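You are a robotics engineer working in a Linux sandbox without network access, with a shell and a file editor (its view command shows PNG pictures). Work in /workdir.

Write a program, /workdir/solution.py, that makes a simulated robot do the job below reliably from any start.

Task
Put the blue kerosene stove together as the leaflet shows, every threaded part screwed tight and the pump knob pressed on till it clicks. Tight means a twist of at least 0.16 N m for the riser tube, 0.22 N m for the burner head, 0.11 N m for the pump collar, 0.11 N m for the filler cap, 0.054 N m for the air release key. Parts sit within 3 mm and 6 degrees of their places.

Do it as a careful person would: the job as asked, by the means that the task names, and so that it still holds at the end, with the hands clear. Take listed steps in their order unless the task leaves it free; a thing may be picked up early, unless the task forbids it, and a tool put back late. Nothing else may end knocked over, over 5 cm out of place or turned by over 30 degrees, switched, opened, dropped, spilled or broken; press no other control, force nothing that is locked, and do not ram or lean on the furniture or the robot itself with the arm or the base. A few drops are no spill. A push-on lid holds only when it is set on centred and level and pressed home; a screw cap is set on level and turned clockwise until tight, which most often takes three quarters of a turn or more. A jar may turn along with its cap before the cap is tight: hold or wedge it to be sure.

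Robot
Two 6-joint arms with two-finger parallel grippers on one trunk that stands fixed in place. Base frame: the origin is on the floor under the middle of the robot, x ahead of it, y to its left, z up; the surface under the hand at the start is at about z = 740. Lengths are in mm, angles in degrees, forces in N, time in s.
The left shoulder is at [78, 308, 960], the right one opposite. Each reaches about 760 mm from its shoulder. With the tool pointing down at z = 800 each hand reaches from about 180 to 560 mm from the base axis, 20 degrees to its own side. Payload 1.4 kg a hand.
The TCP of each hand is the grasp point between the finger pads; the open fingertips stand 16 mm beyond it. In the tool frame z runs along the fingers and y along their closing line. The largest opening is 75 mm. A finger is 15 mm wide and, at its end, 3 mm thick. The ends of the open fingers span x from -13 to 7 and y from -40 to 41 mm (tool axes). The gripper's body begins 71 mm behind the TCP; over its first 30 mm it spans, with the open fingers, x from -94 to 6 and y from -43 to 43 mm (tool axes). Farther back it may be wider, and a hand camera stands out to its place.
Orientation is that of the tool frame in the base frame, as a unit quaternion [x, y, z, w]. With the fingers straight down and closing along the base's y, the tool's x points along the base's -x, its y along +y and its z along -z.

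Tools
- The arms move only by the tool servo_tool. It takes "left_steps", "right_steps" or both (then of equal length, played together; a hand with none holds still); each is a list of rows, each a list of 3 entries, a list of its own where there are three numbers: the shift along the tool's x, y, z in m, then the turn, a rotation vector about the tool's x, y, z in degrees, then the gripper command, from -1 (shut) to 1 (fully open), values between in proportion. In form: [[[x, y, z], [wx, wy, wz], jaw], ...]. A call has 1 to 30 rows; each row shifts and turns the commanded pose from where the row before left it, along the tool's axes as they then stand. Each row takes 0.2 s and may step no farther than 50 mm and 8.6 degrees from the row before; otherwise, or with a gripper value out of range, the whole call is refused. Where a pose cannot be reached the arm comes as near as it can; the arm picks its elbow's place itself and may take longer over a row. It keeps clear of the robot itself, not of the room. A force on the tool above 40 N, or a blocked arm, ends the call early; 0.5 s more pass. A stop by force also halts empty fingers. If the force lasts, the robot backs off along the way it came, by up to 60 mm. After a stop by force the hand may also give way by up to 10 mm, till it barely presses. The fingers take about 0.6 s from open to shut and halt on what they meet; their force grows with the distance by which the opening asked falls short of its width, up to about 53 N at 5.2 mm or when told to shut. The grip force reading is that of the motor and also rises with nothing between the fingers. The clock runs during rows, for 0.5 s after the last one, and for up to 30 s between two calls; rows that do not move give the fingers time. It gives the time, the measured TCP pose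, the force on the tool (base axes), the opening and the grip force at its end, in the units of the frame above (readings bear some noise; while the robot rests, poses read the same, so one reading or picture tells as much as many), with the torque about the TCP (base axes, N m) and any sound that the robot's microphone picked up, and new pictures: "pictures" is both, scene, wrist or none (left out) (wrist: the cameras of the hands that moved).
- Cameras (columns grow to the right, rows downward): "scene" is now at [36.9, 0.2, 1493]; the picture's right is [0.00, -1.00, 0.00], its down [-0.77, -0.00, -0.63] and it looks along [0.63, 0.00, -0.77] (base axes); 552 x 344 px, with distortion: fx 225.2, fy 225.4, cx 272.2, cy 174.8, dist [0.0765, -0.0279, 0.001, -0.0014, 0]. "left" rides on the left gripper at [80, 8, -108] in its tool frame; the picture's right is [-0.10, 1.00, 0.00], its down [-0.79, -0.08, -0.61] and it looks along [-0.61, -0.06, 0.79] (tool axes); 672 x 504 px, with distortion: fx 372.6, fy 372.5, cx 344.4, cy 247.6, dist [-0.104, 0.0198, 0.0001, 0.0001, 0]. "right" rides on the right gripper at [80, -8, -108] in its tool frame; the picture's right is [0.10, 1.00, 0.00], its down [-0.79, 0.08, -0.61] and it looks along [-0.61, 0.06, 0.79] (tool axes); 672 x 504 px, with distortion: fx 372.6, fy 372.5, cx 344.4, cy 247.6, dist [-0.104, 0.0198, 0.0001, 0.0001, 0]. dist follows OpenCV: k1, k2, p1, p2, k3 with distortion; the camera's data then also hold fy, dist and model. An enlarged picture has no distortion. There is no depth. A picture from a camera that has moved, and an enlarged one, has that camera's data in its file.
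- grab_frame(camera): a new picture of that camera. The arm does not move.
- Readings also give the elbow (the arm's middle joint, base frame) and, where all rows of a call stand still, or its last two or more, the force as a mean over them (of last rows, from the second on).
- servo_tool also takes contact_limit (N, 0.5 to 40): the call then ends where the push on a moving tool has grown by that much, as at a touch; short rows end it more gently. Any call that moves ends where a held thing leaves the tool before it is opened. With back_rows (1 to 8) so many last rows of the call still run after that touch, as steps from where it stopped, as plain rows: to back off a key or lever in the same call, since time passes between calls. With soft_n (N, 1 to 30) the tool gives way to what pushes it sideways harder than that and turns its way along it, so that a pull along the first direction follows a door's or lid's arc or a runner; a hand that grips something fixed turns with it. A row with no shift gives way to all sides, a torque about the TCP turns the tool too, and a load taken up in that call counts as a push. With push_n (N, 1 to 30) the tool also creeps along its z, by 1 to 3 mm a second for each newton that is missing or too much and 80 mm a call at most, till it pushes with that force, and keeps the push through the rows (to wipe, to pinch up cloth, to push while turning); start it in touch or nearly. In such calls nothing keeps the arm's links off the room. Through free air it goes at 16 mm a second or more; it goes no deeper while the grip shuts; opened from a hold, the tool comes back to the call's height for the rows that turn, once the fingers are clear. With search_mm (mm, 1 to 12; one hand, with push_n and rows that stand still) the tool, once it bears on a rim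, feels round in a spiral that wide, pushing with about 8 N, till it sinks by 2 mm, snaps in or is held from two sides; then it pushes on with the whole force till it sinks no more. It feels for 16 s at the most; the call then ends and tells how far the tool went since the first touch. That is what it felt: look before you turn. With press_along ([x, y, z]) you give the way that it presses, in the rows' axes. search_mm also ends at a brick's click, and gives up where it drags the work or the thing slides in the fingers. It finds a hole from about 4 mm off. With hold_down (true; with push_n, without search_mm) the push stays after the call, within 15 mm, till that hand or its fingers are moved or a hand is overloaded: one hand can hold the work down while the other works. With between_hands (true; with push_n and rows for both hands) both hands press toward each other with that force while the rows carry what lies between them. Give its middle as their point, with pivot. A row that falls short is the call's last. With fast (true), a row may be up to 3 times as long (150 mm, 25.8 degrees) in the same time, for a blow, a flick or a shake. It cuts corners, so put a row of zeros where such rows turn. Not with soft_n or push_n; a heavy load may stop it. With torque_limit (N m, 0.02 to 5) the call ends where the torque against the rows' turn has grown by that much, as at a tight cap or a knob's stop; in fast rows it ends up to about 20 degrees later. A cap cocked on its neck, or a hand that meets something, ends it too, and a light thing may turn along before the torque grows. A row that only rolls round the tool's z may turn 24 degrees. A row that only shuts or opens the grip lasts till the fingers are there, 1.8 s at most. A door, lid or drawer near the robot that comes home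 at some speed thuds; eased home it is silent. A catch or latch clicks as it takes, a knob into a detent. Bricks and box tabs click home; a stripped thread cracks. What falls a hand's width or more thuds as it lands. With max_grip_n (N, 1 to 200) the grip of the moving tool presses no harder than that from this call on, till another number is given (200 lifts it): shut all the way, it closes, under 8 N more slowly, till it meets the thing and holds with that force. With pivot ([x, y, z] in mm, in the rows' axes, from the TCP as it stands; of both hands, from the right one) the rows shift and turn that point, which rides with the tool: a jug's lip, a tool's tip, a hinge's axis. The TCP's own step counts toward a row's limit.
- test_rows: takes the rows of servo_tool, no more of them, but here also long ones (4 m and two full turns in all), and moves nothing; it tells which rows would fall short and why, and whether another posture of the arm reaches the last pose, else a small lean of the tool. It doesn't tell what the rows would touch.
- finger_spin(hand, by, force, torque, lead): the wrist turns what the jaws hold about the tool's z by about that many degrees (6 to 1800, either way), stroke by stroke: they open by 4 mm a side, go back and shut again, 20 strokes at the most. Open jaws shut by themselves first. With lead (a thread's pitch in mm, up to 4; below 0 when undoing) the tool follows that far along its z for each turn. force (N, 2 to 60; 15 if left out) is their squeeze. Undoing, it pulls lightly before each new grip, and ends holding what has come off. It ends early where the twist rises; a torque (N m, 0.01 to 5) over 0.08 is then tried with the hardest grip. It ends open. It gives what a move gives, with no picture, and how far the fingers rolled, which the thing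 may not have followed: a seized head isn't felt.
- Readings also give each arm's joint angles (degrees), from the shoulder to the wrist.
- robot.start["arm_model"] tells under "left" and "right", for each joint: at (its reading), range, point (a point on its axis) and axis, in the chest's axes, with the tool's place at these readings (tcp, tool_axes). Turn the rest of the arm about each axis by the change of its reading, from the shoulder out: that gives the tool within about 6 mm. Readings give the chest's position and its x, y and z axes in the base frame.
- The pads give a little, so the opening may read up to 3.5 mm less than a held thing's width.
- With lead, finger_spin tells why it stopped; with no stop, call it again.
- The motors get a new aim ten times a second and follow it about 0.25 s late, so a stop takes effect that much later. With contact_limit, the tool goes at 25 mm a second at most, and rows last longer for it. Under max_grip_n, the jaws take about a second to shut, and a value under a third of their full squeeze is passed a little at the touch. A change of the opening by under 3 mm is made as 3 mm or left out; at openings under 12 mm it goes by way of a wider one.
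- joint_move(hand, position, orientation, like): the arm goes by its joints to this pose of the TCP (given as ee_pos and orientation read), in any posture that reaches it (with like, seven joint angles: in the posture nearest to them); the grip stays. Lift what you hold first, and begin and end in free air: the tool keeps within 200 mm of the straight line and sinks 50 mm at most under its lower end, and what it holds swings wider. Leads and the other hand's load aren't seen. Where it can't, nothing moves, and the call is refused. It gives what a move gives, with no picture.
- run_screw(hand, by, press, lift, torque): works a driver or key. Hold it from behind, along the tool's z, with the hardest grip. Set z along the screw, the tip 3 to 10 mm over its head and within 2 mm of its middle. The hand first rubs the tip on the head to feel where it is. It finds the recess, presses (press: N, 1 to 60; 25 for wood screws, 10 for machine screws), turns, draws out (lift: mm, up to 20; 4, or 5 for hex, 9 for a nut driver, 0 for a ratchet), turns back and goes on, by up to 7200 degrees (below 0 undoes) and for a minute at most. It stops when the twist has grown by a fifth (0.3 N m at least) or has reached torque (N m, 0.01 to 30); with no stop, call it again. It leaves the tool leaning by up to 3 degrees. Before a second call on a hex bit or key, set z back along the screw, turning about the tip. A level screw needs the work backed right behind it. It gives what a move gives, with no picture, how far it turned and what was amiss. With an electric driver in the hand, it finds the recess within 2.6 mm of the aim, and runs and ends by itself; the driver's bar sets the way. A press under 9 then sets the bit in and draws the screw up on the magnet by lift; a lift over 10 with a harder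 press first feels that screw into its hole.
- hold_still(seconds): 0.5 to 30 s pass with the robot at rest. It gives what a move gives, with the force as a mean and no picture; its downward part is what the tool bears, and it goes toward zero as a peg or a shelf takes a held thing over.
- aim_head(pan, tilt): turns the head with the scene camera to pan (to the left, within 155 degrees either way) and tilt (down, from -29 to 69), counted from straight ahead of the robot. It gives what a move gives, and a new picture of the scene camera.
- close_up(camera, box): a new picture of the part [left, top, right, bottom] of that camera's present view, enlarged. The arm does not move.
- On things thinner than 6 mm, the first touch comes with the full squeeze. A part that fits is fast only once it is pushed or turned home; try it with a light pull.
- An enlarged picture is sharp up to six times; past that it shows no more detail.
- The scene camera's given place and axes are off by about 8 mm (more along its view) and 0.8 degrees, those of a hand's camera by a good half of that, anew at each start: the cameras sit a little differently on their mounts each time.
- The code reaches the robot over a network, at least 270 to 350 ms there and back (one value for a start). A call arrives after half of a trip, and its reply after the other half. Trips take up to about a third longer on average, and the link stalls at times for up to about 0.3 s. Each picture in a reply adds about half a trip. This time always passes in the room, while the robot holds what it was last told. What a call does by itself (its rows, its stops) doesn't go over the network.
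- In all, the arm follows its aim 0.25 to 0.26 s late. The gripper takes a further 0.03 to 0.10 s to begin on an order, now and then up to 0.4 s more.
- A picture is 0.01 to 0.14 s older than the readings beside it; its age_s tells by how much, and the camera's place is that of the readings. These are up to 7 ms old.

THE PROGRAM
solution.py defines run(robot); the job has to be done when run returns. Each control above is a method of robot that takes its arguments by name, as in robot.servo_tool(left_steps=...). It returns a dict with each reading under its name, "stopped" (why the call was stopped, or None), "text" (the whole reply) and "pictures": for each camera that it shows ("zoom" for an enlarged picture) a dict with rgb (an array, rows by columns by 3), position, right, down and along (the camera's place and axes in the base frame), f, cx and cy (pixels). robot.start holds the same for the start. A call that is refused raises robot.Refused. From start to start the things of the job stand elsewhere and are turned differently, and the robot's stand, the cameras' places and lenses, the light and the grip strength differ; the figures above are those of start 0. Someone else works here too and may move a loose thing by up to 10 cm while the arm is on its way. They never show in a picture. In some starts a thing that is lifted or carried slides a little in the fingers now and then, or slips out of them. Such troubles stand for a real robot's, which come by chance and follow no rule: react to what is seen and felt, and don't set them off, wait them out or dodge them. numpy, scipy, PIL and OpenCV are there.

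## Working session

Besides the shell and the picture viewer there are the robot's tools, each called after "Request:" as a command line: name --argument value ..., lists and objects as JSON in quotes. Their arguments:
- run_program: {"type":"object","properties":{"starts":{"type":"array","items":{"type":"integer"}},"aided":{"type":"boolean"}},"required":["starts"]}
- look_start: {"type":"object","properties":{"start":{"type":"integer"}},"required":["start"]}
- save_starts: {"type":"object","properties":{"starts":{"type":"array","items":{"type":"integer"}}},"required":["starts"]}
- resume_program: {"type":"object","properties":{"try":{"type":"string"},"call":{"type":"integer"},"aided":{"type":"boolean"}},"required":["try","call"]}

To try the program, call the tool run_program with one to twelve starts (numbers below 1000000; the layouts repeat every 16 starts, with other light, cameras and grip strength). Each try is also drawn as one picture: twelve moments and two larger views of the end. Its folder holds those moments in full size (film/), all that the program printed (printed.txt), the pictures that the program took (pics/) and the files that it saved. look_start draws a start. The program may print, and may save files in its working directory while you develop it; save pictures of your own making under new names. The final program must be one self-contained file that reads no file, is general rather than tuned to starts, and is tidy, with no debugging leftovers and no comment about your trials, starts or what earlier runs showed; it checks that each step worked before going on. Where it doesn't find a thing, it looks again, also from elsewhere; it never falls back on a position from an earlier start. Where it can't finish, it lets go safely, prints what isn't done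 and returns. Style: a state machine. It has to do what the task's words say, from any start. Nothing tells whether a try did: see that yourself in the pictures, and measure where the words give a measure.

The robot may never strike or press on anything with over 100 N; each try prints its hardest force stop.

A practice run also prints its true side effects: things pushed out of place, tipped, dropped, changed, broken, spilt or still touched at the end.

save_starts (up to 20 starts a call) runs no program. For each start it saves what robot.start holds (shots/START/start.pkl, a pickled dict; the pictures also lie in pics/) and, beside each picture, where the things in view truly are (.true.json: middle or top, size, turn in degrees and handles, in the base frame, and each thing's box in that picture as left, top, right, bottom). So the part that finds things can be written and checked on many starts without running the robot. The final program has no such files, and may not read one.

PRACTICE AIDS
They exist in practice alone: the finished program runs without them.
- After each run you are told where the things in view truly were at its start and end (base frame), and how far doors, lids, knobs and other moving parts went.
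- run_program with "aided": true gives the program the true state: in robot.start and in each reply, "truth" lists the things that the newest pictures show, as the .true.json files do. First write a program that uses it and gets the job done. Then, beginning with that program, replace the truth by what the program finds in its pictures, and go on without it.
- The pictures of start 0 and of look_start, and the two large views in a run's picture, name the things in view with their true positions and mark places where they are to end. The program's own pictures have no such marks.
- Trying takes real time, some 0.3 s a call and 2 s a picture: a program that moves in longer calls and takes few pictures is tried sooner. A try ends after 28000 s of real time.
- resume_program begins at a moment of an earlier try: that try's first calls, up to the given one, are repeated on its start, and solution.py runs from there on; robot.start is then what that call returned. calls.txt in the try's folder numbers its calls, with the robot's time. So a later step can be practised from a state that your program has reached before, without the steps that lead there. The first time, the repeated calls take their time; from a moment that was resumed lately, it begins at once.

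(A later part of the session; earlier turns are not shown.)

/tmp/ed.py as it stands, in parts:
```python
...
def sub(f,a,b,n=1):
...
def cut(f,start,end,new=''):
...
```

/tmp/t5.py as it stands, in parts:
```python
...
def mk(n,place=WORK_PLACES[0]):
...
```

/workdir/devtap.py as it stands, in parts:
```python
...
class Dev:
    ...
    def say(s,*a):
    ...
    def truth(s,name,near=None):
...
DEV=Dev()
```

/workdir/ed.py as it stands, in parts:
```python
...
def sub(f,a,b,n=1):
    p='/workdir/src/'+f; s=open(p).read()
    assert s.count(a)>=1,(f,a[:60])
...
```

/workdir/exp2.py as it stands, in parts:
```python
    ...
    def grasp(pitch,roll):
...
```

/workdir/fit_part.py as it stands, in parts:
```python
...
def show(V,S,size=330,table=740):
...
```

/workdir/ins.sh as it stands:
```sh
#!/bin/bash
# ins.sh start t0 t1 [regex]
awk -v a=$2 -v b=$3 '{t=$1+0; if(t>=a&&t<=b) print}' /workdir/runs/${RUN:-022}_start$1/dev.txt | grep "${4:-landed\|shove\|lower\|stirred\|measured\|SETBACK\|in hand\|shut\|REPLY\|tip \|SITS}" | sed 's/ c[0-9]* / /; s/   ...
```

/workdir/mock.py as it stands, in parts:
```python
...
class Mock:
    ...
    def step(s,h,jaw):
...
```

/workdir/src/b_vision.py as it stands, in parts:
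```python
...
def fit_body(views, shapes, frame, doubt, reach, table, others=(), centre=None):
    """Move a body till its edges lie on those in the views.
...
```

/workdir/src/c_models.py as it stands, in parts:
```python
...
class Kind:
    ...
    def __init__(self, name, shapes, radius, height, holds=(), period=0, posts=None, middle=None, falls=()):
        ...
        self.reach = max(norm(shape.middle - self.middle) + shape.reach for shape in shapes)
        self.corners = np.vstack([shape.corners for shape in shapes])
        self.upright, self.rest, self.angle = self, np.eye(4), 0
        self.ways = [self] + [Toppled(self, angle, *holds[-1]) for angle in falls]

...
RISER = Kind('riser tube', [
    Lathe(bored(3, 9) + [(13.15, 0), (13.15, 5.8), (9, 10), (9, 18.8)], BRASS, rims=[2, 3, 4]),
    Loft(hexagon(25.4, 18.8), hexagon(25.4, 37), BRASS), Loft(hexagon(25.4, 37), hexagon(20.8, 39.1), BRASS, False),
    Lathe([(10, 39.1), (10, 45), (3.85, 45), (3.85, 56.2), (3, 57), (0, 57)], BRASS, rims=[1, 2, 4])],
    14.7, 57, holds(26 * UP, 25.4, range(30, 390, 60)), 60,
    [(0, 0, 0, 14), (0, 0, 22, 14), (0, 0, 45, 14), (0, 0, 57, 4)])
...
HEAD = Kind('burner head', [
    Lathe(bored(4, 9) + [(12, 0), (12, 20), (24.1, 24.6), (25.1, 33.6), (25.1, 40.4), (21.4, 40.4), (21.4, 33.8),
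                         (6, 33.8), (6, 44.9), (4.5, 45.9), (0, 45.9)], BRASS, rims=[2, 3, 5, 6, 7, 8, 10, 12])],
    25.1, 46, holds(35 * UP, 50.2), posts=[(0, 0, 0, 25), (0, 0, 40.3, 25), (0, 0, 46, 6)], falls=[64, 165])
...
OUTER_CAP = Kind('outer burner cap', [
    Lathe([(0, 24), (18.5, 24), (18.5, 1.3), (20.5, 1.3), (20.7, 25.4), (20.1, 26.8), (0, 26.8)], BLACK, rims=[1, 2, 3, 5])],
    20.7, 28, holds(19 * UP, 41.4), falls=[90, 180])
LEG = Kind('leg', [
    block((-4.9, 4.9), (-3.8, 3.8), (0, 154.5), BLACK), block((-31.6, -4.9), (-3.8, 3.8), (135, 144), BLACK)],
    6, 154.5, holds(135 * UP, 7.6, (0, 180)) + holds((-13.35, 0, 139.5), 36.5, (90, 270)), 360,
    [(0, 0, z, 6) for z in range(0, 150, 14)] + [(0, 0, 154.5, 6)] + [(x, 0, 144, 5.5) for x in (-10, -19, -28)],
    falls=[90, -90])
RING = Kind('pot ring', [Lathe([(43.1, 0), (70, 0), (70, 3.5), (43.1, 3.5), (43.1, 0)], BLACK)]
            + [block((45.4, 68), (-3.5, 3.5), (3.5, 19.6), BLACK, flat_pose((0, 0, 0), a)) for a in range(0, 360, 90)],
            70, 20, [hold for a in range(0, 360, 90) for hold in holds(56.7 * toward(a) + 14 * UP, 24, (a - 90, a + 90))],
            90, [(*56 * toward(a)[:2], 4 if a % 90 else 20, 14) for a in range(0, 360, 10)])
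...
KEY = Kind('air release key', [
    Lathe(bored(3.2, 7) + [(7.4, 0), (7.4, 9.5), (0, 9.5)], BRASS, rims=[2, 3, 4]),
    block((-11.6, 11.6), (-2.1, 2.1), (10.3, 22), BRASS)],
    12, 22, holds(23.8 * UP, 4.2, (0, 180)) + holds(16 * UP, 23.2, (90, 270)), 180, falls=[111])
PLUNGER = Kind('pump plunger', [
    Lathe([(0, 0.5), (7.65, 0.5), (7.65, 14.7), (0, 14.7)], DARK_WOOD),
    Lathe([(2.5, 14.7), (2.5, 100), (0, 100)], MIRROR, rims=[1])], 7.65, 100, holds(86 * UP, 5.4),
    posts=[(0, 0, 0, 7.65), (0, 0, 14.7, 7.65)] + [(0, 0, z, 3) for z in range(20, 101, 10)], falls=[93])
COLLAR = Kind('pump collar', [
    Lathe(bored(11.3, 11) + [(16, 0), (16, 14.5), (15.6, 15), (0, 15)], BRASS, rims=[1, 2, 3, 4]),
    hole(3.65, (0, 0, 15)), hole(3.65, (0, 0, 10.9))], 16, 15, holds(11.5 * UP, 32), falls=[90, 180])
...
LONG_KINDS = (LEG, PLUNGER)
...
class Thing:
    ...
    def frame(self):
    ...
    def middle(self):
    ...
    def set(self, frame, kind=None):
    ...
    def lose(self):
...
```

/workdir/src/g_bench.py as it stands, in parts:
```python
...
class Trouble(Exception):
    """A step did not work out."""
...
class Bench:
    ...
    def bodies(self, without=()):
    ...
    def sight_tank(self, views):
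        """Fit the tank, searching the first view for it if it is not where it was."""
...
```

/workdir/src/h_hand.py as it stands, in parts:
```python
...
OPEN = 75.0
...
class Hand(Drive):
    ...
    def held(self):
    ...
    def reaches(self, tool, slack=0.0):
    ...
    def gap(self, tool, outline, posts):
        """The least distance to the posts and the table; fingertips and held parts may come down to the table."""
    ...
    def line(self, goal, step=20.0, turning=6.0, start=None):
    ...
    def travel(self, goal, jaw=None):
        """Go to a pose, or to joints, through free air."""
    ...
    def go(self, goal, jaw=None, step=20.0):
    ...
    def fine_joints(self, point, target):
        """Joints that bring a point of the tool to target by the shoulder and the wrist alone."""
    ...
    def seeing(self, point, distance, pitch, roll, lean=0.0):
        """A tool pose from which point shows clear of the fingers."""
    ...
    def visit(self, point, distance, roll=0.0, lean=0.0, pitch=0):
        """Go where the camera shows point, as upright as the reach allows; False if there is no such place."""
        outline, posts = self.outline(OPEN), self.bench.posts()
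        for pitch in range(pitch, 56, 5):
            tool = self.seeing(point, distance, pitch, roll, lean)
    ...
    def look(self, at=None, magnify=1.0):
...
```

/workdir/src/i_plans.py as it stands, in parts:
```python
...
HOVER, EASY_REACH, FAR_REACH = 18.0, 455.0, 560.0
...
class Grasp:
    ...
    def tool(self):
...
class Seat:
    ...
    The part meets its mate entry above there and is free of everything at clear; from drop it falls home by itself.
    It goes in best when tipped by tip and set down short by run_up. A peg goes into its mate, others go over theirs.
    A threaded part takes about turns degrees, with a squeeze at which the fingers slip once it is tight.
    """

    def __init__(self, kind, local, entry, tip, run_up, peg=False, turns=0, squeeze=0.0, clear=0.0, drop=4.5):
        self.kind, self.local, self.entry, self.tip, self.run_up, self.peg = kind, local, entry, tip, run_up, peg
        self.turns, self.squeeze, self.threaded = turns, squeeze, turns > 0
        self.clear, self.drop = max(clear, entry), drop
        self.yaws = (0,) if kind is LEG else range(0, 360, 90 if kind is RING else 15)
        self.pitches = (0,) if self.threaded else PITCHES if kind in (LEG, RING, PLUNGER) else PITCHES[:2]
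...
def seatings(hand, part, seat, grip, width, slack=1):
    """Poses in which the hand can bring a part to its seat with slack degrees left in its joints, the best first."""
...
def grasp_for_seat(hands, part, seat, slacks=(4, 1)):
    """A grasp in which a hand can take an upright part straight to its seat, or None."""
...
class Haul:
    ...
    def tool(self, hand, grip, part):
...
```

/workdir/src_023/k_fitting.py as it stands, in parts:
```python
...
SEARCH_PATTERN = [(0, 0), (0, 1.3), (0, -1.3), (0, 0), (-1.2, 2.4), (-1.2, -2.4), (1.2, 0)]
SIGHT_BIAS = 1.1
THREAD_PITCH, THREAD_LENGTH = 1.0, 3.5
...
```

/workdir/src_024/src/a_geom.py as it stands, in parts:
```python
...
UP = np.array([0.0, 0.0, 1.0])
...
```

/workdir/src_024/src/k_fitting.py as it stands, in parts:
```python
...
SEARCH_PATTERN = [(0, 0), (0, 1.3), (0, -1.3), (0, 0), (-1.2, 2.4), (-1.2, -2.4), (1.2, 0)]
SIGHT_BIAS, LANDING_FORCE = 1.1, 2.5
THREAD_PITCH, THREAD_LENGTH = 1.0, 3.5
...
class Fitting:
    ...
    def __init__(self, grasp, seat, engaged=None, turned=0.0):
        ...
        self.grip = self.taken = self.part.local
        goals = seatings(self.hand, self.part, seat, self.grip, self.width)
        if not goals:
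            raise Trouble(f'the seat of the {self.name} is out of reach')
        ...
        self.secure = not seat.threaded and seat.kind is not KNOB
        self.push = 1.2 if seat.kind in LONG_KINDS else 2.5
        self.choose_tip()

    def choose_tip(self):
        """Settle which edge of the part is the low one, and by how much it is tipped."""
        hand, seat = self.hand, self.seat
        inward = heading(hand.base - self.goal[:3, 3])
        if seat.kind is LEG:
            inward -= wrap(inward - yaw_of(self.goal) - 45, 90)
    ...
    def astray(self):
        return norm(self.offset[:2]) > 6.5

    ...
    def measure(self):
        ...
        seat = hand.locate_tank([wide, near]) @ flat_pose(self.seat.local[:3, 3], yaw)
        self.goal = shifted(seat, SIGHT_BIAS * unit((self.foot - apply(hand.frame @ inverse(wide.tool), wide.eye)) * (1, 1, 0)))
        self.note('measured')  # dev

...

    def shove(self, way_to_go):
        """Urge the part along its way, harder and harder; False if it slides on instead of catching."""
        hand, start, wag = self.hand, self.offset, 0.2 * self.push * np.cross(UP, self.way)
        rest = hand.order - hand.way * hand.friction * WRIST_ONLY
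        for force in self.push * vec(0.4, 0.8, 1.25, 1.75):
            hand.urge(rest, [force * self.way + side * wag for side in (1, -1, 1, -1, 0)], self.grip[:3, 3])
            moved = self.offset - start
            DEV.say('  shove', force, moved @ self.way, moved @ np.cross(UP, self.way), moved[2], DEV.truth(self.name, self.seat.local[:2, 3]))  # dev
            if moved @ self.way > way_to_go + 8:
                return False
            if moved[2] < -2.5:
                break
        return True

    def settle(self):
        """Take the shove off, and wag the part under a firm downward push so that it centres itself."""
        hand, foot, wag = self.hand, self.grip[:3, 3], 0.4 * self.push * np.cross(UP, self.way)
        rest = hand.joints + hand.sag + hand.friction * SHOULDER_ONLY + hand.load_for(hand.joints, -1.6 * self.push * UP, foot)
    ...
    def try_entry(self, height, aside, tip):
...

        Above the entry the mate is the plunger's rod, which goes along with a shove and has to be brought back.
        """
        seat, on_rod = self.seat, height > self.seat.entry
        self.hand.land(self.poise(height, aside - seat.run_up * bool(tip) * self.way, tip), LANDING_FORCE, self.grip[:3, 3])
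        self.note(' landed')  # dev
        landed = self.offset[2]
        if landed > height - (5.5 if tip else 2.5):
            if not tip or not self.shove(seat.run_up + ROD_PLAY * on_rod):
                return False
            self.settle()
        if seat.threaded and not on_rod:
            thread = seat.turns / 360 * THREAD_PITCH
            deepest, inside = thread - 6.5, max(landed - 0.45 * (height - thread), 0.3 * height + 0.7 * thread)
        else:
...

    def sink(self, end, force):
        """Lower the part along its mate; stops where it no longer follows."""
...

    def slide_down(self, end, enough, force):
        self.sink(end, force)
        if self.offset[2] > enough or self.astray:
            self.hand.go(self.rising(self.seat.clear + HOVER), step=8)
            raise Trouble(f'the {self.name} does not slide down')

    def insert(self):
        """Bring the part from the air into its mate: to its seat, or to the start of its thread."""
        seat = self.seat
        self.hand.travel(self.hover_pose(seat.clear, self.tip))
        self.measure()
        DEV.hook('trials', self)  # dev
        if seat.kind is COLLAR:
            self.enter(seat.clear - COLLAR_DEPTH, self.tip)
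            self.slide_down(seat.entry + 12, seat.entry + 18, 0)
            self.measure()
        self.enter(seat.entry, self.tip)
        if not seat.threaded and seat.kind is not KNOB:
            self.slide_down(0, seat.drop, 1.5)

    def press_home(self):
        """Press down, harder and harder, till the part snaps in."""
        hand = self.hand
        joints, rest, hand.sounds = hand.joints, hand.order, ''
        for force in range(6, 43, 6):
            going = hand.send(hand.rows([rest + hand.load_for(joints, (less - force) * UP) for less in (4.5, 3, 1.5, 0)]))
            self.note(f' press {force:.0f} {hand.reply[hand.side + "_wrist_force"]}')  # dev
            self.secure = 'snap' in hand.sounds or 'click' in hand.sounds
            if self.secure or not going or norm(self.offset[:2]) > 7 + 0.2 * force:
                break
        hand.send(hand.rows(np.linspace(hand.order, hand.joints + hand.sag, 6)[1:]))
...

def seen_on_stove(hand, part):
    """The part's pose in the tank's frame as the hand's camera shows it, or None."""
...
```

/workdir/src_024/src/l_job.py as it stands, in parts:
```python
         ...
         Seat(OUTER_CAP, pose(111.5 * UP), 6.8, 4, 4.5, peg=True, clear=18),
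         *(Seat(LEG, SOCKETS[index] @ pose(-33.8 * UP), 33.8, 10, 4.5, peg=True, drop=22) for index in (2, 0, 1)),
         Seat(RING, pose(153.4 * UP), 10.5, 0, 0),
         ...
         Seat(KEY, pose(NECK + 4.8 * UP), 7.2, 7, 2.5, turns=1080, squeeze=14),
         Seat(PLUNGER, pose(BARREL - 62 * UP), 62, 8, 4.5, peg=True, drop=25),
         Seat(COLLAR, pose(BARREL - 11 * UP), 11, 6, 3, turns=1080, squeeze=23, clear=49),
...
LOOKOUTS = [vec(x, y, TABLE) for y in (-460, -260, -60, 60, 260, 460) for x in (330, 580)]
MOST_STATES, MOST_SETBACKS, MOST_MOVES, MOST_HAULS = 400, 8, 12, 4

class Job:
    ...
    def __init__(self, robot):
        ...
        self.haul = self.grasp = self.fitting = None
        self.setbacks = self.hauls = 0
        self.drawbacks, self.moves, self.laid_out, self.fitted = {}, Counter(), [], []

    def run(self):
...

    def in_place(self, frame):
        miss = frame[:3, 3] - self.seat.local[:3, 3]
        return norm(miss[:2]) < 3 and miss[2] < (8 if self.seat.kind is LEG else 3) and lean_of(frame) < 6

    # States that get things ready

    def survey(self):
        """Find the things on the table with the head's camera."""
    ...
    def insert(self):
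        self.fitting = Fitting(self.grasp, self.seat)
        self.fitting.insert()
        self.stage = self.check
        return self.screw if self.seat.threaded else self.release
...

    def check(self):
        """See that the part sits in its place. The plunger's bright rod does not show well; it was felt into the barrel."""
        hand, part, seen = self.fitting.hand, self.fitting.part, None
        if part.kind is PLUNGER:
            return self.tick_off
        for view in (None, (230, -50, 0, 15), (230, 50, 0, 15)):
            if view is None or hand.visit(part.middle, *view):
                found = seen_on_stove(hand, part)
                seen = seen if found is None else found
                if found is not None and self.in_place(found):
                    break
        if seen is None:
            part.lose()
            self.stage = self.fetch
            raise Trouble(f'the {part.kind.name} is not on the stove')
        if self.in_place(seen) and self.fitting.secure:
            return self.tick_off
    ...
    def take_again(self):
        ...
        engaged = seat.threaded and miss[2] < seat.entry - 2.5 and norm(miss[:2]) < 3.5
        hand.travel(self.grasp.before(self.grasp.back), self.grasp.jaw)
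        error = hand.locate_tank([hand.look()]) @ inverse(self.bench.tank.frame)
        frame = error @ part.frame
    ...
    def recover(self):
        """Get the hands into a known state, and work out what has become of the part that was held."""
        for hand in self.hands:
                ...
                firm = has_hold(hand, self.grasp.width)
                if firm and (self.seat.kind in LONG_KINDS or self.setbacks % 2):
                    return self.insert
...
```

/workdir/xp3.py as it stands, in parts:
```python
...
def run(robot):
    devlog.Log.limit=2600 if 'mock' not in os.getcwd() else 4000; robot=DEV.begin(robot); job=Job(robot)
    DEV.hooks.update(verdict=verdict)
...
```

```bash
cd /workdir; cat > /tmp/e2.py <<'E'
import sys; sys.path.insert(0,'/workdir')
from ed import *
F='k_fitting.py'
sub('i_plans.py','''    It goes in best when tipped by tip and set down short by run_up. A peg goes into its mate, others go over theirs.
''','''    It goes in best when tipped by tip, set down short by run_up with the force landing, and shoved with about push.
    A peg goes into its mate, others go over theirs.
''')
sub('i_plans.py','''turns=0, squeeze=0.0, clear=0.0, drop=4.5):''','''turns=0, squeeze=0.0, clear=0.0, drop=4.5,
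                 landing=2.5, push=2.5):''')
sub('i_plans.py','''        self.clear, self.drop = max(clear, entry), drop
''','''        self.clear, self.drop, self.landing, self.push = max(clear, entry), drop, landing, push
''')
sub('l_job.py',"33.8, 10, 4.5, peg=True, drop=22) for","33.8, 10, 4.5, peg=True, drop=22, push=1.2) for")
sub('l_job.py',"62, 8, 4.5, peg=True, drop=25),","63.5, 8, 4.5, peg=True, drop=25, landing=2, push=1.2),")
sub(F,"SIGHT_BIAS, LANDING_FORCE = 1.1, 2.5","SIGHT_BIAS = 1.1")
sub(F,"        self.push = 1.2 if seat.kind in LONG_KINDS else 2.5\n","")
sub(F,"self.push","self.seat.push",0)
sub(F,'''        goals = seatings(self.hand, self.part, seat, self.grip, self.width)
''','''        options = (seatings(self.hand, self.part, seat, self.grip, self.width, slack) for slack in (1, -1, -3))
        goals = next(filter(None, options), None)
''')
sub(F,'''        """Settle which edge of the part is the low one, and by how much it is tipped."""''','''        """Settle which edge of the part is the low one, and by how much it is tipped.

        The shoulder lowers a part on an inward arc, on which the outer cap has to pass over the inner one.
        """''')
sub(F,"inward = heading(hand.base - self.goal[:3, 3])","inward = heading(hand.base - self.goal[:3, 3]) + 180 * (seat.kind is OUTER_CAP)")
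sub(F,"        return norm(self.offset[:2]) > 6.5","        return norm(self.offset[:2]) > (5 if self.seat.threaded and self.offset[2] < self.seat.entry else 6.5)")
sub(F,'''        self.goal = shifted(seat, SIGHT_BIAS * unit((self.foot - apply(hand.frame @ inverse(wide.tool), wide.eye)) * (1, 1, 0)))
''','''        sight = unit((self.foot - apply(hand.frame @ inverse(wide.tool), wide.eye)) * (1, 1, 0))
        self.goal = shifted(seat, SIGHT_BIAS * (self.part.kind is not RING) * sight)
''')
cut(F,"    def shove(self","    def settle(",'''    def shove(self, way_to_go):
        """Urge the part along its way, harder and harder, till it catches; False if it slides on instead."""
        hand, start, wag = self.hand, self.offset, 0.2 * self.seat.push * np.cross(UP, self.way)
        rest, gone = hand.order - hand.way * hand.friction * WRIST_ONLY, 0.0
        for share in (0.4, 0.8, 1.25, 1.75, 2.3):
            force = share * self.seat.push
            if force > 4.5 or share > 2 and gone > way_to_go:
                break
            hand.urge(rest, [force * self.way + side * wag for side in (1, -1, 1, -1, 0)], self.grip[:3, 3])
            moved, before = self.offset - start, gone
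            gone = moved @ self.way
            DEV.say('  shove', force, moved @ self.way, moved @ np.cross(UP, self.way), moved[2], DEV.truth(self.name, self.seat.local[:2, 3]))  # dev
            if moved[2] < -2.5 or gone > way_to_go + 8 or before > way_to_go and gone < before + 1.3:
                break
        return gone < way_to_go + 8

''')
sub(F,"tip), LANDING_FORCE, self.grip[:3, 3])","tip), seat.landing, self.grip[:3, 3])")
sub(F,'''        landed = self.offset[2]
''','''        landed = self.offset[2]
        if seat.kind is LEG and landed > height + 0.5:
            self.goal = shifted(self.goal, min(landed - height + 2.5, 6) * UP)
            return False
''')
sub(F,'''        Above the entry the mate is the plunger's rod, which goes along with a shove and has to be brought back.
''','''        Above the entry the mate is the plunger's rod, which goes along with a shove and has to be brought back.
        A leg that lands early is pressed down too hard to be shoved.
''')
sub(F,"max(landed - 0.45 * (height - thread), 0.3 * height + 0.7 * thread)","max(landed - max(0.45 * (height - thread), 2.6), 0.3 * height + 0.7 * thread - 1.2)")
cut(F,"    def sink(self","    def insert(self",'''    def slide_down(self, end, enough, force):
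        """Lower the part along its mate; it has to get below enough."""
        start = self.offset[2]
        for height in np.linspace(start, end, int(max(start - end, 0) / 14) + 2)[1:]:
            self.hand.press(self.hand.line(self.tool(height), 3.5, 2), force)
            self.note(f' lower {height:.0f} {force}')  # dev
            if self.offset[2] > max(height + 3, enough - 2):
                self.wobble()
            if self.offset[2] > height + 6:
                break
        if self.offset[2] > enough or norm(self.offset[:2]) > (11 if self.seat.kind in LONG_KINDS else 6.5):
            self.hand.go(self.rising(self.seat.clear + HOVER), step=8)
            raise Trouble(f'the {self.name} does not slide down')

    def lay_ring(self, aim):
        """Lower the ring between the legs' tips, where it has play, centring it on aim step by step."""
        hand, foot = self.hand, self.grip[:3, 3]
        self.goal = shifted(self.goal, aim)
        hand.go(self.tool(16), step=6)
        for height, tolerance in ((14, 1.0), (9, 1.2), (4, 0.6)):
            for _ in range(4):
                lift = height - self.offset[2]
                if norm(self.offset[:2]) < tolerance and abs(lift) < 2:
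                    break
                joints = hand.fine_joints(foot, self.goal[:3, 3] + (height - lift * (abs(lift) < 2)) * UP)
                joints[1] = joints[1] if abs(lift) > 2 else hand.joints[1]
                hand.point_wrist(joints)
                self.note(f' trim {height}')  # dev

''')
sub(F,'''    def insert(self):
        """Bring the part from the air into its mate: to its seat, or to the start of its thread."""''','''    def insert(self, aim):
        """Bring the part from the air into its mate: to its seat, or to the start of its thread."""''')
sub(F,'''        if seat.kind is COLLAR:
            self.enter(seat.clear''','''        if seat.kind is RING:
            return self.lay_ring(aim)
        if seat.kind is COLLAR:
            self.enter(seat.clear''')
cut(F,"def seen_on_stove",None,'''def stove_views(hand, part):
    """A wide and a close view of a part on the stove, placed in the tank's frame by the tank that they show."""
    views = [hand.look(), hand.look(part.middle, 1.5 if part.kind.reach > 45 else 2.2)]
    tank = hand.bench.sight_tank(views)
    for view in views if tank else ():
        view.frame = inverse(tank.frame) @ view.frame
        view.gripper = [(shapes, inverse(tank.frame) @ frame) for shapes, frame in view.gripper]
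    return views if tank else []


def seen_on_stove(bench, part, views):
    """The part's pose in the tank's frame as these views show it, or None."""
    kind, fits = part.kind, []
    others = [(shapes, inverse(bench.tank.frame) @ frame) for shapes, frame in bench.bodies([part])]
    yaws = {RISER: (20, -20), KEY: (30, -30, 60, -60, 90)}.get(kind, ())
    lean = 0.7 if kind is LEG else 2
    for height, yaw in [(0, 0)] + [(0, yaw) for yaw in yaws] + [(8, 0)]:
        guess = part.local @ flat_pose(height * UP, yaw)
        fits.append(fit_body(views, kind.shapes, guess, [1, 1, 3, lean, lean, 12], 6, 0, others))
        DEV.say('SITS', kind.name, len(views), twist_between(part.local, fits[-1].frame), fits[-1].support, fits[-1].count, DEV.truth(kind.name, part.local[:2, 3]))  # dev
        if fits[-1].support > 0.75:
            break
    fit = max(fits, key=lambda fit: fit.support + 0.1 * (fit is fits[0]))
    return fit.frame if fit.support > 0.55 else None
''')
F='l_job.py'
cut(F,"    def in_place(self","    # States that get things ready",'''    def in_place(self, frame):
        """Whether a part sits well; the ring, which nothing centres, is held to a closer measure while tries are left."""
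        miss, kind = frame[:3, 3] - self.seat.local[:3, 3], self.seat.kind
        play = 1.9 if kind is RING and self.setbacks < 5 else 3
        return norm(miss[:2]) < play and miss[2] < (4.5 if kind is LEG else 3) and lean_of(frame) < 6

''')
sub(F,"        self.fitting.insert()\n","        self.fitting.insert(self.aim)\n")
sub(F,"        self.setbacks = self.hauls = 0\n","        self.setbacks = self.hauls = 0\n        self.aim = 0 * UP\n")
cut(F,"    def check(self)","        if seen is None:",'''    def check(self):
        """See that the part sits in its place, a large one from three sides.

        The plunger's bright rod does not show well; it was felt into the barrel.
        """
        hand, part, seen, views = self.fitting.hand, self.fitting.part, None, []
        if part.kind is PLUNGER:
            return self.tick_off
        for roll in (None, -70, 70):
            if roll is None or any(hand.visit(part.middle, distance, roll, pitch=5) for distance in (230, 280, 330)):
                views += stove_views(hand, part)
            if views and (part.kind.reach < 45 or roll == 70):
                seen = seen_on_stove(self.bench, part, views)
                if seen is not None and self.in_place(seen):
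                    break
''')
sub(F,'''        hand.travel(self.grasp.before(self.grasp.back), self.grasp.jaw)
        error = hand''','''        if part.kind is RING and norm(miss[:2]) < 7:
            self.aim = self.aim - 0.6 * self.bench.tank.frame[:3, :3] @ (miss * (1, 1, 0))
        hand.travel(self.grasp.before(self.grasp.back), self.grasp.jaw)
        error = hand''')
sub(F,"if firm and (self.seat.kind in LONG_KINDS or self.setbacks % 2):","if firm and self.seat.kind.reach > 45:")
sub(F,'''        """Get the hands into a known state, and work out what has become of the part that was held."""''','''        """Get the hands into a known state: a large part is tried again as it is held, a small one is taken anew."""''')
E
python3 /tmp/e2.py; cat > /tmp/t6.py <<'E'
import sys; sys.path.insert(0,'/tmp')
from t5 import *
print([(k.name,round(k.reach)) for k in (LEG,PLUNGER,RING,RISER,HEAD)])
for n in range(16):
  out=[]
  for place in WORK_PLACES:
    job,b,L,R=mk(n,place); o=''
    legs=[p for p in b.parts if p.kind is LEG]
    for s in SEATS[:5]:
        p=job.parts_for(s)[0]; p.local,p.carrier=s.local,b.tank
    for s in SEATS[5:8]:
        g=next(filter(None,(grasp_for_seat(job.hands,p,s) for p in job.parts_for(s))),None)
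        if g:
            sl=max(x for x in (-3,1,4,8,12) if seatings(g.hand,g.thing,s,g.grip,g.width,x))
            o+=f"{'X' if g.width>10 else 's'}{g.pitch}/{sl} "; g.thing.local,g.thing.carrier=s.local,b.tank; job.fitted.append(g.thing)
        else: o+='- '
    out.append(o)
  print(n,'| '.join(out),flush=True)
E
OMP_NUM_THREADS=1 timeout 550 python3 /tmp/t6.py
```

```text
[('leg', 79), ('pump plunger', 53), ('pot ring', 78), ('riser tube', 35), ('burner head', 34)]
0 X0/12 X0/8 X0/12 | X0/8 X0/8 X0/12 | X0/12 X0/8 X0/12 | X0/12 X0/4 X0/12 | X0/8 X0/4 X0/12 | X0/4 X0/4 X0/12 
1 X0/12 X0/4 X0/12 | X0/8 X0/4 X0/12 | X0/12 X0/4 X0/12 | X0/12 X0/4 X0/12 | X0/8 X0/4 X0/12 | X0/4 X0/4 X0/12 
2 X0/12 X0/4 X10/12 | X0/8 X0/4 X10/12 | X0/12 X0/4 X10/12 | X0/12 X0/4 X10/12 | X0/8 X0/4 X10/12 | X0/4 X0/4 X10/12 
3 X0/12 X10/8 X10/12 | X0/8 X10/8 X10/12 | X0/12 X10/8 X10/12 | X0/12 X10/4 X10/12 | X0/8 X20/4 X10/12 | X0/4 X10/4 X10/12 
4 X0/12 X0/4 X0/12 | X0/8 X0/4 X0/12 | X0/12 X0/4 X0/12 | X0/12 X0/4 X0/12 | X0/8 X0/4 X0/12 | X0/4 X0/4 X0/12 
5 X0/12 X0/4 X0/12 | X0/8 X0/4 X0/12 | X0/12 X0/4 X0/12 | X0/12 X0/4 X0/12 | X0/8 X0/4 X0/12 | X0/4 X0/4 X0/12 
6 X0/12 X0/8 X0/12 | X0/8 X0/8 X0/12 | X0/12 X0/8 X0/12 | X0/12 X0/4 X0/12 | X0/8 X0/4 X0/12 | X0/4 X0/4 X0/12 
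7 X0/12 X0/4 X0/12 | X0/8 X0/4 X0/12 | X0/12 X0/4 X0/12 | X0/12 X0/4 X0/12 | X0/8 X0/4 X0/12 | X0/4 X0/4 X0/12 
8 X0/12 X0/4 X0/12 | X0/8 X0/4 X0/12 | X0/12 X0/4 X0/12 | X0/12 X0/4 X0/12 | X0/8 X0/4 X0/12 | X0/4 X0/4 X0/12 
9 X0/12 X0/4 X0/12 | X0/8 X0/4 X0/12 | X0/12 X0/4 X0/12 | X0/12 X0/4 X0/12 | X0/8 X0/4 X0/12 | X0/4 X0/4 X0/12 
10 X0/12 X0/8 X0/12 | X0/8 X0/4 X0/12 | X0/12 X0/8 X0/12 | X0/12 X0/4 X0/12 | X0/8 X0/4 X0/12 | X0/4 X0/4 X0/12 
11 X0/12 X0/8 X0/12 | X0/8 X0/8 X0/12 | X0/12 X0/8 X0/12 | X0/12 X0/4 X0/12 | X0/8 X0/4 X0/12 | X0/4 X0/4 X0/12 
12 X0/12 X0/8 X0/12 | X0/8 X0/8 X0/12 | X0/12 X0/8 X0/12 | X0/12 X0/4 X0/12 | X0/8 X0/4 X0/12 | X0/4 X0/4 X0/12 
13 X0/12 X0/4 X0/12 | X0/8 X0/4 X0/12 | X0/12 X0/4 X0/12 | X0/12 X0/4 X0/12 | X0/8 X0/4 X0/12 | X0/4 X0/4 X0/12 
14 X0/12 X0/8 X0/12 | X0/8 X0/8 X0/12 | X0/12 X0/8 X0/12 | X0/12 X0/4 X0/12 | X0/8 X0/4 X0/12 | X0/4 X0/4 X0/12 
15 X0/12 X0/8 X0/12 | X0/8 X0/8 X0/12 | X0/12 X0/8 X0/12 | X0/12 X0/4 X0/12 | X0/8 X0/4 X0/12 | X0/4 X0/4 X0/12 
```

```bash
cd /workdir; python3 build.py xp3.py; (OMP_NUM_THREADS=1 timeout 560 python3 mock.py 0 > /tmp/m0.txt 2>&1 &  OMP_NUM_THREADS=1 timeout 560 python3 mock.py 6 > /tmp/m6.txt 2>&1; wait); tail -5 /tmp/m0.txt /tmp/m6.txt; python3 tl.py 'mock_start[06]'; grep -h "trim\|SITS leg\|SITS pot" runs/mock_start0/dev.txt | cut -c1-150 | head -30
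```

```text
2900 lines
rt0 104tank[317.6 38.3] put:innerbur put:outerbur put:fillecap put:pumpkno | 203 riser t | 282 133MB tt | 439 inner t | 478 outer t | 520 133MB tt | 613 157MB t | 703 filler t | 810 133MB ttttt <click> 1117 

rt6 put:primicup put:pumpcol put:risertub put:innerbur 193tank[319.5 39.3] put:outerbur put:fillecap put:pumpkno | 271 riser t | 349 133MB tt | 506 inner t | 553 outer t | 592 122MB tt | 684 145MB t | 773 filler t | 880 122MB ttttt <click> 1188 

566s c292 p58 SITS leg 2 [.04 .13 -.32 .03 -.03 -.16] 1.0 261 -
613s c322 p67 SITS leg 6 [.03 -.11 -.13 -.05 -.00 .33] 1.0 667 -
660s c352 p76 SITS leg 6 [-.02 .05 -.22 -.06 .01 -.48] 1.0 878 -
685s c363 p79  trim 14 [.29 -.17 13.9] .15 22.5 -
687s c364 p79  trim 9 [.03 .22 9.0] .86 22.5 -
689s c365 p79  trim 4 [-.03 .30 4.1] 1.5 22.5 -
703s c376 p85 SITS pot ring 6 [.04 .07 -.06 -.07 -.00 -.01] 1.00 2034 -tail: option used in invalid context -- 5
```

```bash
cd /workdir; cat > /tmp/t7.py <<'E'
import sys; sys.path.insert(0,'/tmp')
from t5 import *
job,b,L,R=mk(0)
for s in SEATS[:9]:
    p=job.parts_for(s)[0]; p.local,p.carrier=s.local,b.tank; job.fitted.append(p)
    if s.kind not in (LEG,RING): continue
    print(s.kind.name,p.middle.round())
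    outline,posts=L.outline(OPEN),b.posts()
    for roll in (-100,-70,-40,0,40,70,100):
        o=[]
        for d in (230,260,290,330):
            ok=None; why=set()
            for pitch in range(5,56,5):
                tool=L.seeing(p.middle,d,pitch,roll)
                r,g=L.reaches(tool,2),L.gap(tool,outline,posts)
                if r and g>35: ok=(pitch,round(heading(apply(tool,L.mount[:3,3])-p.middle)),round(g)); break
                why.add('R' if not r else f'g{g:.0f}')
            o.append(ok or sorted(why)[-2:])
        print('  ',roll,o)
E
OMP_NUM_THREADS=1 python3 /tmp/t7.py; grep -n "^LOWEST\|^HIGHEST\|LOWEST, HIGHEST" src/d_chain.py
```

```text
leg [255.   1. 827.]
   -100 [['g14', 'g3'], ['g-7', 'g6'], ['g-73', 'g-74'], ['g-84', 'g-85']]
   -70 [['g-58', 'g1'], ['g-66', 'g-9'], ['g-72', 'g-74'], ['g-81', 'g-85']]
   -40 [['g-41', 'g-42'], ['g-47', 'g-9'], ['g-51', 'g-52'], ['g-57', 'g-59']]
   0 [['g25', 'g7'], ['g22', 'g9'], ['g19', 'g2'], ['g14', 'g2']]
   40 [['g10', 'g20'], ['g19', 'g8'], ['g18', 'g6'], ['g-7', 'g6']]
   70 [['g-79', 'g-80'], ['g-77', 'g-78'], ['g-69', 'g-70'], ['g-58', 'g-59']]
   100 [['g-74', 'g-75'], ['g-65', 'g-67'], ['g-53', 'g-58'], ['g-47', 'g-51']]
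leg [389.   1. 827.]
   -100 [['g4', 'g5'], (5, -143, 55), (10, -158, 81), (10, -158, 114)]
   -70 [['g31', 'g35'], (5, -169, 56), (10, -179, 81), (15, 174, 62)]
   -40 [(5, 166, 36), (10, 161, 55), (10, 161, 82), (15, 158, 58)]
   0 [(15, 136, 36), (10, 135, 57), (10, 135, 83), (15, 136, 85)]
   40 [['g31', 'g7'], (10, 110, 53), (10, 110, 81), (15, 114, 115)]
   70 [['g30', 'g4'], (5, 78, 54), (10, 89, 80), (15, 97, 97)]
   100 [['g31', 'g7'], (5, 51, 53), (5, 51, 81), (10, 67, 103)]
leg [322. 118. 827.]
   -100 [(5, -135, 35), (5, -135, 55), (5, -135, 82), (10, -150, 55)]
   -70 [['g35', 'g5'], (5, -162, 56), (5, -162, 53), ['g22', 'g6']]
   -40 [['g32', 'g33'], (5, 174, 56), (5, 174, 51), ['g6', 'g8']]
   0 [(15, 143, 36), (5, 142, 56), (5, 142, 82), (10, 143, 72)]
   40 [['g31', 'g9'], (5, 111, 54), (5, 111, 81), (10, 117, 84)]
   70 [['g30', 'g8'], (5, 86, 54), (5, 86, 69), (10, 97, 54)]
   100 [['g31', 'g8'], (5, 58, 49), (5, 58, 55), (10, 75, 49)]
pot ring [322.  40. 903.]
   -100 [(5, -145, 83), (10, -160, 66), (15, -172, 40), ['g-53', 'g7']]
   -70 [(10, 178, 52), (10, 178, 41), ['g-41', 'g13'], ['g-48', 'g-51']]
   -40 [(10, 159, 51), ['g25', 'g3'], ['g-9', 'g12'], ['g-26', 'g-6']]
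   0 [(10, 133, 71), (15, 133, 58), (20, 133, 49), (25, 134, 35)]
   40 [(10, 107, 81), (15, 111, 71), (15, 111, 66), (20, 114, 42)]
   70 [(10, 87, 45), (10, 87, 45), ['g12', 'g32'], ['g-5', 'g10']]
   100 [(5, 48, 35), ['g12', 'g28'], ['g15', 'g3'], ['g2', 'g9']]
10:LOWEST, HIGHEST = vec(-140, -80, 44, -84, -84, -114), vec(140, 112, 168, 84, 84, 114)
49:    return -90.0 if joints is None else float(np.minimum(joints - LOWEST, HIGHEST - joints).min())
```

```bash
cd /workdir; python3 - <<'E'
from ed import *
sub('h_hand.py',"for pitch in range(pitch, 56, 5):","for pitch in (*range(pitch, 56, 5), *range(pitch - 5, -31, -5)):")
sub('l_job.py',"for distance in (230, 280, 330)):","for distance in (240, 280, 330)):")
E
sed -i 's/for pitch in range(5,56,5):/for pitch in (*range(5,56,5),*range(0,-31,-5)):/; s/(230,260,290,330)/(240,280,330)/; s/(-100,-70,-40,0,40,70,100)/(-70,70)/' /tmp/t7.py; OMP_NUM_THREADS=1 python3 /tmp/t7.py; grep -n "gap.*\bposts\b\|TRUNK" src/h_hand.py | head; grep -n "heard\|STOP" <(python3 tl.py '024_start504'); grep -n "stopped in row\|REPLY" runs/024_start504/dev.txt | cut -c1-260
```

```text
leg [255.   1. 827.]
   -70 [['g21', 'g8'], ['g-67', 'g-71'], ['g-81', 'g-85']]
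   70 [['g-77', 'g-80'], ['g-72', 'g-73'], ['g-58', 'g-59']]
leg [389.   1. 827.]
   -70 [(5, -169, 40), (10, -179, 72), (15, 174, 62)]
   70 [(5, 78, 37), (10, 89, 71), (15, 97, 97)]
leg [322. 118. 827.]
   -70 [(5, -162, 40), (5, -162, 57), ['g22', 'g6']]
   70 [(5, 86, 37), (5, 86, 68), (10, 97, 54)]
pot ring [322.  40. 903.]
   -70 [(10, 178, 48), ['g18', 'g4'], ['g-48', 'g-51']]
   70 [(10, 87, 45), ['g12', 'g32'], ['g-5', 'g10']]
81:    def gap(self, tool, outline, posts):
87:        return min(gap_between(np.vstack([points, wrist]), posts), (points[:, 2] + allowance).min() - TABLE)
111:        gaps = [self.gap(tool, outline, posts) for tool in ends]
123:                least = min(least, self.gap(tool, outline, posts) - wanted + 1)
198:            if self.reaches(tool, 2) and self.gap(tool, outline, posts) > 35:
1:504 put:risertub STOP 158tank[323.1 41.5] put:innerbur put:fillecap put:fillecap put:pumpkno | 290 riser t | 414 137MB tt | 595 inner t | 651 outer t | 706 137MB ttt 872[leg does not slide down] t 906[leg does not slide down] t 944[leg does not slide down] t 983[leg does not slide down] ttt | 1083 filler t | 1195 137MB ttttt STOP 1494[have lost pump collar] t <snap> 1640 
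28:102s c50 p19 REPLY servo_tool {'stopped': 'stopped in row 1 (left hand): the force on the tool passed its limit at 40 N (the readings are from after the stop); the commanded pose is now the measured one', 'stopped in row 1 (left hand)': 'the force on the to
722:1493s c693 p104 REPLY servo_tool {'stopped': 'stopped in row 4 (right hand): the held thing left the tool; the commanded pose is now the measured one', 'stopped in row 4 (right hand)': 'the held thing left the tool; the commanded pose is now the measured o
785:1632s c759 p112 REPLY servo_tool {'heard': 'snap'}
```

```bash
cd /workdir; cat > /tmp/t8.py <<'E'
import sys; sys.path.insert(0,'/tmp')
from t5 import *
for place in (WORK_PLACES[0],(316,30,-90)):
 job,b,L,R=mk(0,place)
 for s in SEATS[:6]:
    p=job.parts_for(s)[0]; p.local,p.carrier=s.local,b.tank; job.fitted.append(p)
 outline,posts=L.outline(OPEN),b.posts()
 for roll,lean in ((-70,0),(-35,0),(0,-20),(0,20),(35,0),(70,0),(-100,0),(100,0),(0,0),(20,-20),(20,20)):
        o=[]
        for d in (240,280,330):
            ok=None; why=set()
            for pitch in (*range(5,56,5),*range(0,-31,-5)):
                tool=L.seeing(p.middle,d,pitch,roll,lean)
                r,g=L.reaches(tool,2),L.gap(tool,outline,posts)
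                if r and g>35: e=apply(tool,L.mount[:3,3])-p.middle; ok=(pitch,round(heading(e)),round(math.degrees(math.acos(unit(e)[2]))),round(g)); break
                why.add(round(g) if r else -999)
            o.append(ok or max(why))
        print('  ',roll,lean,o)
E
OMP_NUM_THREADS=1 python3 /tmp/t8.py;  RUN=024 W=200 ./ins.sh 504 88 112 '.' ; python3 calls.py 024_start504 92 108 left | cut -c1-200
```

```text
   -70 0 [21, -3, -38]
   -35 0 [8, -16, -26]
   0 -20 [-34, -64, -103]
   0 20 [(40, 100, 60, 36), (5, 80, 30, 68), (15, 89, 38, 84)]
   35 0 [(0, 84, 17, 36), 26, 12]
   70 0 [-3, -3, -19]
   -100 0 [34, 13, -28]
   100 0 [-8, -5, -19]
   0 0 [33, 20, 14]
   20 -20 [-19, -47, -96]
   20 20 [(5, 71, 33, 36), (5, 71, 33, 70), (15, 81, 40, 87)]
   -70 0 [2, -21, -42]
   -35 0 [2, -20, -31]
   0 -20 [-40, -68, -108]
   0 20 [(45, 99, 65, 36), (5, 78, 30, 68), (15, 87, 38, 80)]
   35 0 [29, 19, 4]
   70 0 [-10, -11, -25]
   -100 0 [27, 6, -33]
   100 0 [-14, -10, -24]
   0 0 [28, 15, 9]
   20 -20 [-26, -55, -102]
   20 20 [(5, 69, 33, 36), (5, 69, 33, 70), (15, 79, 40, 82)]
88s p18 place_at ([-5.3 2.4 -7.2] [6.8 -3 3.7] [6.8 -2.8 3.5] [-.56 -.71 .74])
93s p19 sight tank 7.9 [1.5 -.38 -.02 -.12 -.16 -.05] .94 349
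101s p19 place_at ([1.3 -2.9 -2.3] [-.74 -2.5 -2.3] [-1.9 -1.7 -1.4] [-2.7 -1.6 -3.1] [-2.8 -1.6 -3.1])
102s p19 REPLY servo_tool {'stopped': 'stopped in row 1 (left hand): the force on the tool passed its limit at 40 N (the readings are from after the stop); the commanded pose is now the measured one',
104s p19 tank grips (17.1 21.3)
106s p19 drag .05 ([-.19 .05 1.5] [-.28 -.14 5.4]) ([.00 0 2.0] [.00 0 2.0]) (T [547 106.0] -85 0)
107s p19 drag .15 ([-1.6 -.13 2.9] [-3.2 -1.6 7.2]) ([-10.1 -2.3 1.8] [-11.3 -5.7 -1.3]) (T [539 104.0] -85 1)
109s p19 drag .19 ([-4.3 -.85 5.0] [-9.8 -4.9 11.5]) ([-19.8 -7 .96] [-23.4 -10.9 -3.6]) (T [518.2 98.1] -86 0)
111s p19 drag .35 ([-5.2 -1.2 6.0] [-10.7 -5.4 13.1]) ([-5.8 -3 2.0] [-9.3 -5.7 -1.7]) (T [479.2 84.1] -86 0)
112s p19 drag .55 ([-5.4 -1.1 6.6] [-10.7 -5.4 13.9]) ([-.67 -.45 1.8] [-4.2 -1.9 -.58]) (T [433.4 72.2] -87 0)
92.8 servo_ 0 J [-13 53 74 36 4 -22] P [540.3 179.9 779.9] F [-9 3 2] w 45.1   step 0 0
95.7 servo_ 0 J [-13 53 74 36 4 -22] P [540.5 179.7 779.9] F [-8 2 1] w 45.1   step 0 0
97.0 servo_ 0 J [-13 53 74 36 4 -22] P [540.6 179.7 779.9] F [-9 2 1] w 45.1   step 0 0
98.2 servo_ 0 J [-13 53 74 36 4 -22] P [540.7 179.6 779.9] F [-8 2 1] w 45.1   step 0 0
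99.4 servo_ 0 J [-13 53 74 36 4 -22] P [540.8 179.6 779.9] F [-9 3 1] w 45.1   step 0 0
100.7 servo_ 0 J [-13 53 74 36 4 -22] P [541.0 179.4 779.7] F [-8 2 0] w 45.1   step 0 0
101.9 servo_ 2 J [-14 53 73 37 4 -22] P [541.8 179.0 780.6] F [2 -2 0] w 17.1 stopped in row 1 (left hand): the force on the tool passed its limit at 40 N (the readings  step 0 0
103.0 joint_ 0 J [-13 53 73 37 4 -22] P [542.2 180.5 780.4] F [1 0 -1] w 17.1   step 0 0
104.0 joint_ 0 J [-13 53 73 37 4 -22] P [542.2 180.5 780.4] F [-0 -1 1] w 17.1   step 0 0
105.7 servo_ 4 J [-14 53 73 37 4 -22] P [541.9 178.1 781.4] F [13 -0 0] w 17.1   step 16 1
107.3 servo_ 4 J [-14 50 78 33 4 -23] P [532.4 175.7 783.2] F [12 -1 -2] w 17.1   step 30 3
```

```bash
cd /workdir; python3 - <<'E'
from ed import *
cut('l_job.py',"        hand, part, seen, views = self.fitting","        if seen is None:\n            part.lose()",'''        hand, part = self.fitting.hand, self.fitting.part
        if part.kind is PLUNGER:
            return self.tick_off
        views = stove_views(hand, part)
        seen = None if part.kind.large else seen_on_stove(self.bench, part, views)
        if seen is None or not self.in_place(seen):
            visits = (side for side in CHECK_SIDES if any(hand.visit(part.middle, way, *side) for way in (240, 280, 330)))
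            views += [view for _ in islice(visits, 2) for view in stove_views(hand, part)]
            found = seen_on_stove(self.bench, part, views)
            seen = seen if found is None else found
''')
sub('l_job.py',"MOST_STATES, MOST","CHECK_SIDES = ((-70, 0, 5), (70, 0, 5), (20, 20, 5), (-20, -20, 5))\nMOST_STATES, MOST")
sub('l_job.py',"self.seat.kind.reach > 45","self.seat.kind.large")
sub('k_fitting.py',"part.kind.reach > 45","part.kind.large",0)
sub('h_hand.py',"part.kind.reach > 45","part.kind.large",0)
sub('c_models.py',"        self.corners = np.vstack([shape.corners for shape in shapes])\n","        self.large = self.reach > 45\n        self.corners = np.vstack([shape.corners for shape in shapes])\n")
sub('k_fitting.py',"    kind, fits = part.kind, []\n","    if not views:\n        return None\n    kind, fits = part.kind, []\n")
E
RUN=024 W=170 ./ins.sh 504 1440 1545 'stroke\|twist\|STATE\|SETBACK\|SITS\|shut\|VERDICT\|REPLY'
```

```text
1466s p102 VERDICT pump collar True truly False
1491s p104 VERDICT pump collar True truly True
1491s p104 STATE screw
1493s p104 REPLY servo_tool {'stopped': 'stopped in row 4 (right hand): the held thing left the tool; the commanded pose is now the measured one', 'stopped in row 4 (righ
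1494s p104 stroke 53 h 0.3 tw 0.01 lag [0. 0. 0.] [9.8 -4.2 -2.3] 2.2 .30 (T [164.8 28.3] 114 129 86 0)
1494s p104 SETBACK Trouble('the fingers have lost the pump collar')
1494s p104 STATE recover
1500s p104 STATE resume
1500s p104 STATE check
1500s p106 SITS pump collar [-.13 -.06 2.5 .71 -1.4 2.9] .93 194 (T [164.8 28.3] 114 129 71 0)
1500s p106 STATE take_again
1511s p107 shut 30.8 [-1.3 -.40 -.23] (T [164.8 28.3] 114 129 71 0)
1511s p107 STATE screw
1517s p107 twist 0.12 at 60 [-1.5 .19 .71] .30 30.1 (T [164.8 28.3] 114 129 65 0)
1518s p107 twist 0.23 at 66 [-1.5 .44 .70] .24 30.1 (T [164.8 28.3] 114 129 59 0)
1522s p107 stroke 263 h -0 tw 0.14 lag [0. 0. 0.] [1.5 -1.4 1.8] .83 30.4 (T [164.8 28.3] 114 129 -137 0)
1531s p107 stroke 474 h -0.6 tw 0.20 lag [0. 0. 0.] [1.4 -2.9 .37] .81 30.4 (T [164.8 28.3] 113 128 13 0)
1540s p107 stroke 685 h -1.2 tw 0.13 lag [-1.8 0. -0.6] [.81 -2.4 -.22] .68 30.4 (T [164.8 28.3] 113 128 163 0)
```

```bash
cd /workdir; sed -i 's/Log.limit=2600/Log.limit=2200/' xp3.py; python3 build.py xp3.py; OMP_NUM_THREADS=1 timeout 560 python3 mock.py 12 > /tmp/m0.txt 2>&1; tail -n 3 /tmp/m0.txt; python3 tl.py 'mock_start12'; grep -h "SITS leg\|SITS pot" runs/mock_start12/dev.txt | cut -c1-150 | head
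```

```text
2904 lines
The stove is put together.
12 sim 1135 pics 131 cpu 98 MB 873
t12 115tank[300.4 40.6] put:risertub put:pumpkno | 164 riser t | 245 118MB tt | 404 inner tt | 464 outer t | 502 118MB t | 548 134MB t | 594 146MB t | 683 filler put:fillecap t | 823 118MB t | 929 122MB tttt <click> <click> 1128 

548s c303 p78 SITS leg 4 [-.03 .07 -.09 .00 -.00 .09] 1.00 496 -
594s c333 p87 SITS leg 6 [.04 -.13 -.12 -.06 .01 .22] 1.0 741 -
642s c363 p96 SITS leg 6 [-.02 .05 -.18 -.03 .00 -.03] 1.0 815 -
683s c387 p103 SITS pot ring 4 [-.06 .10 -.23 -.06 -.12 -.00] 1.0 1252 -
```

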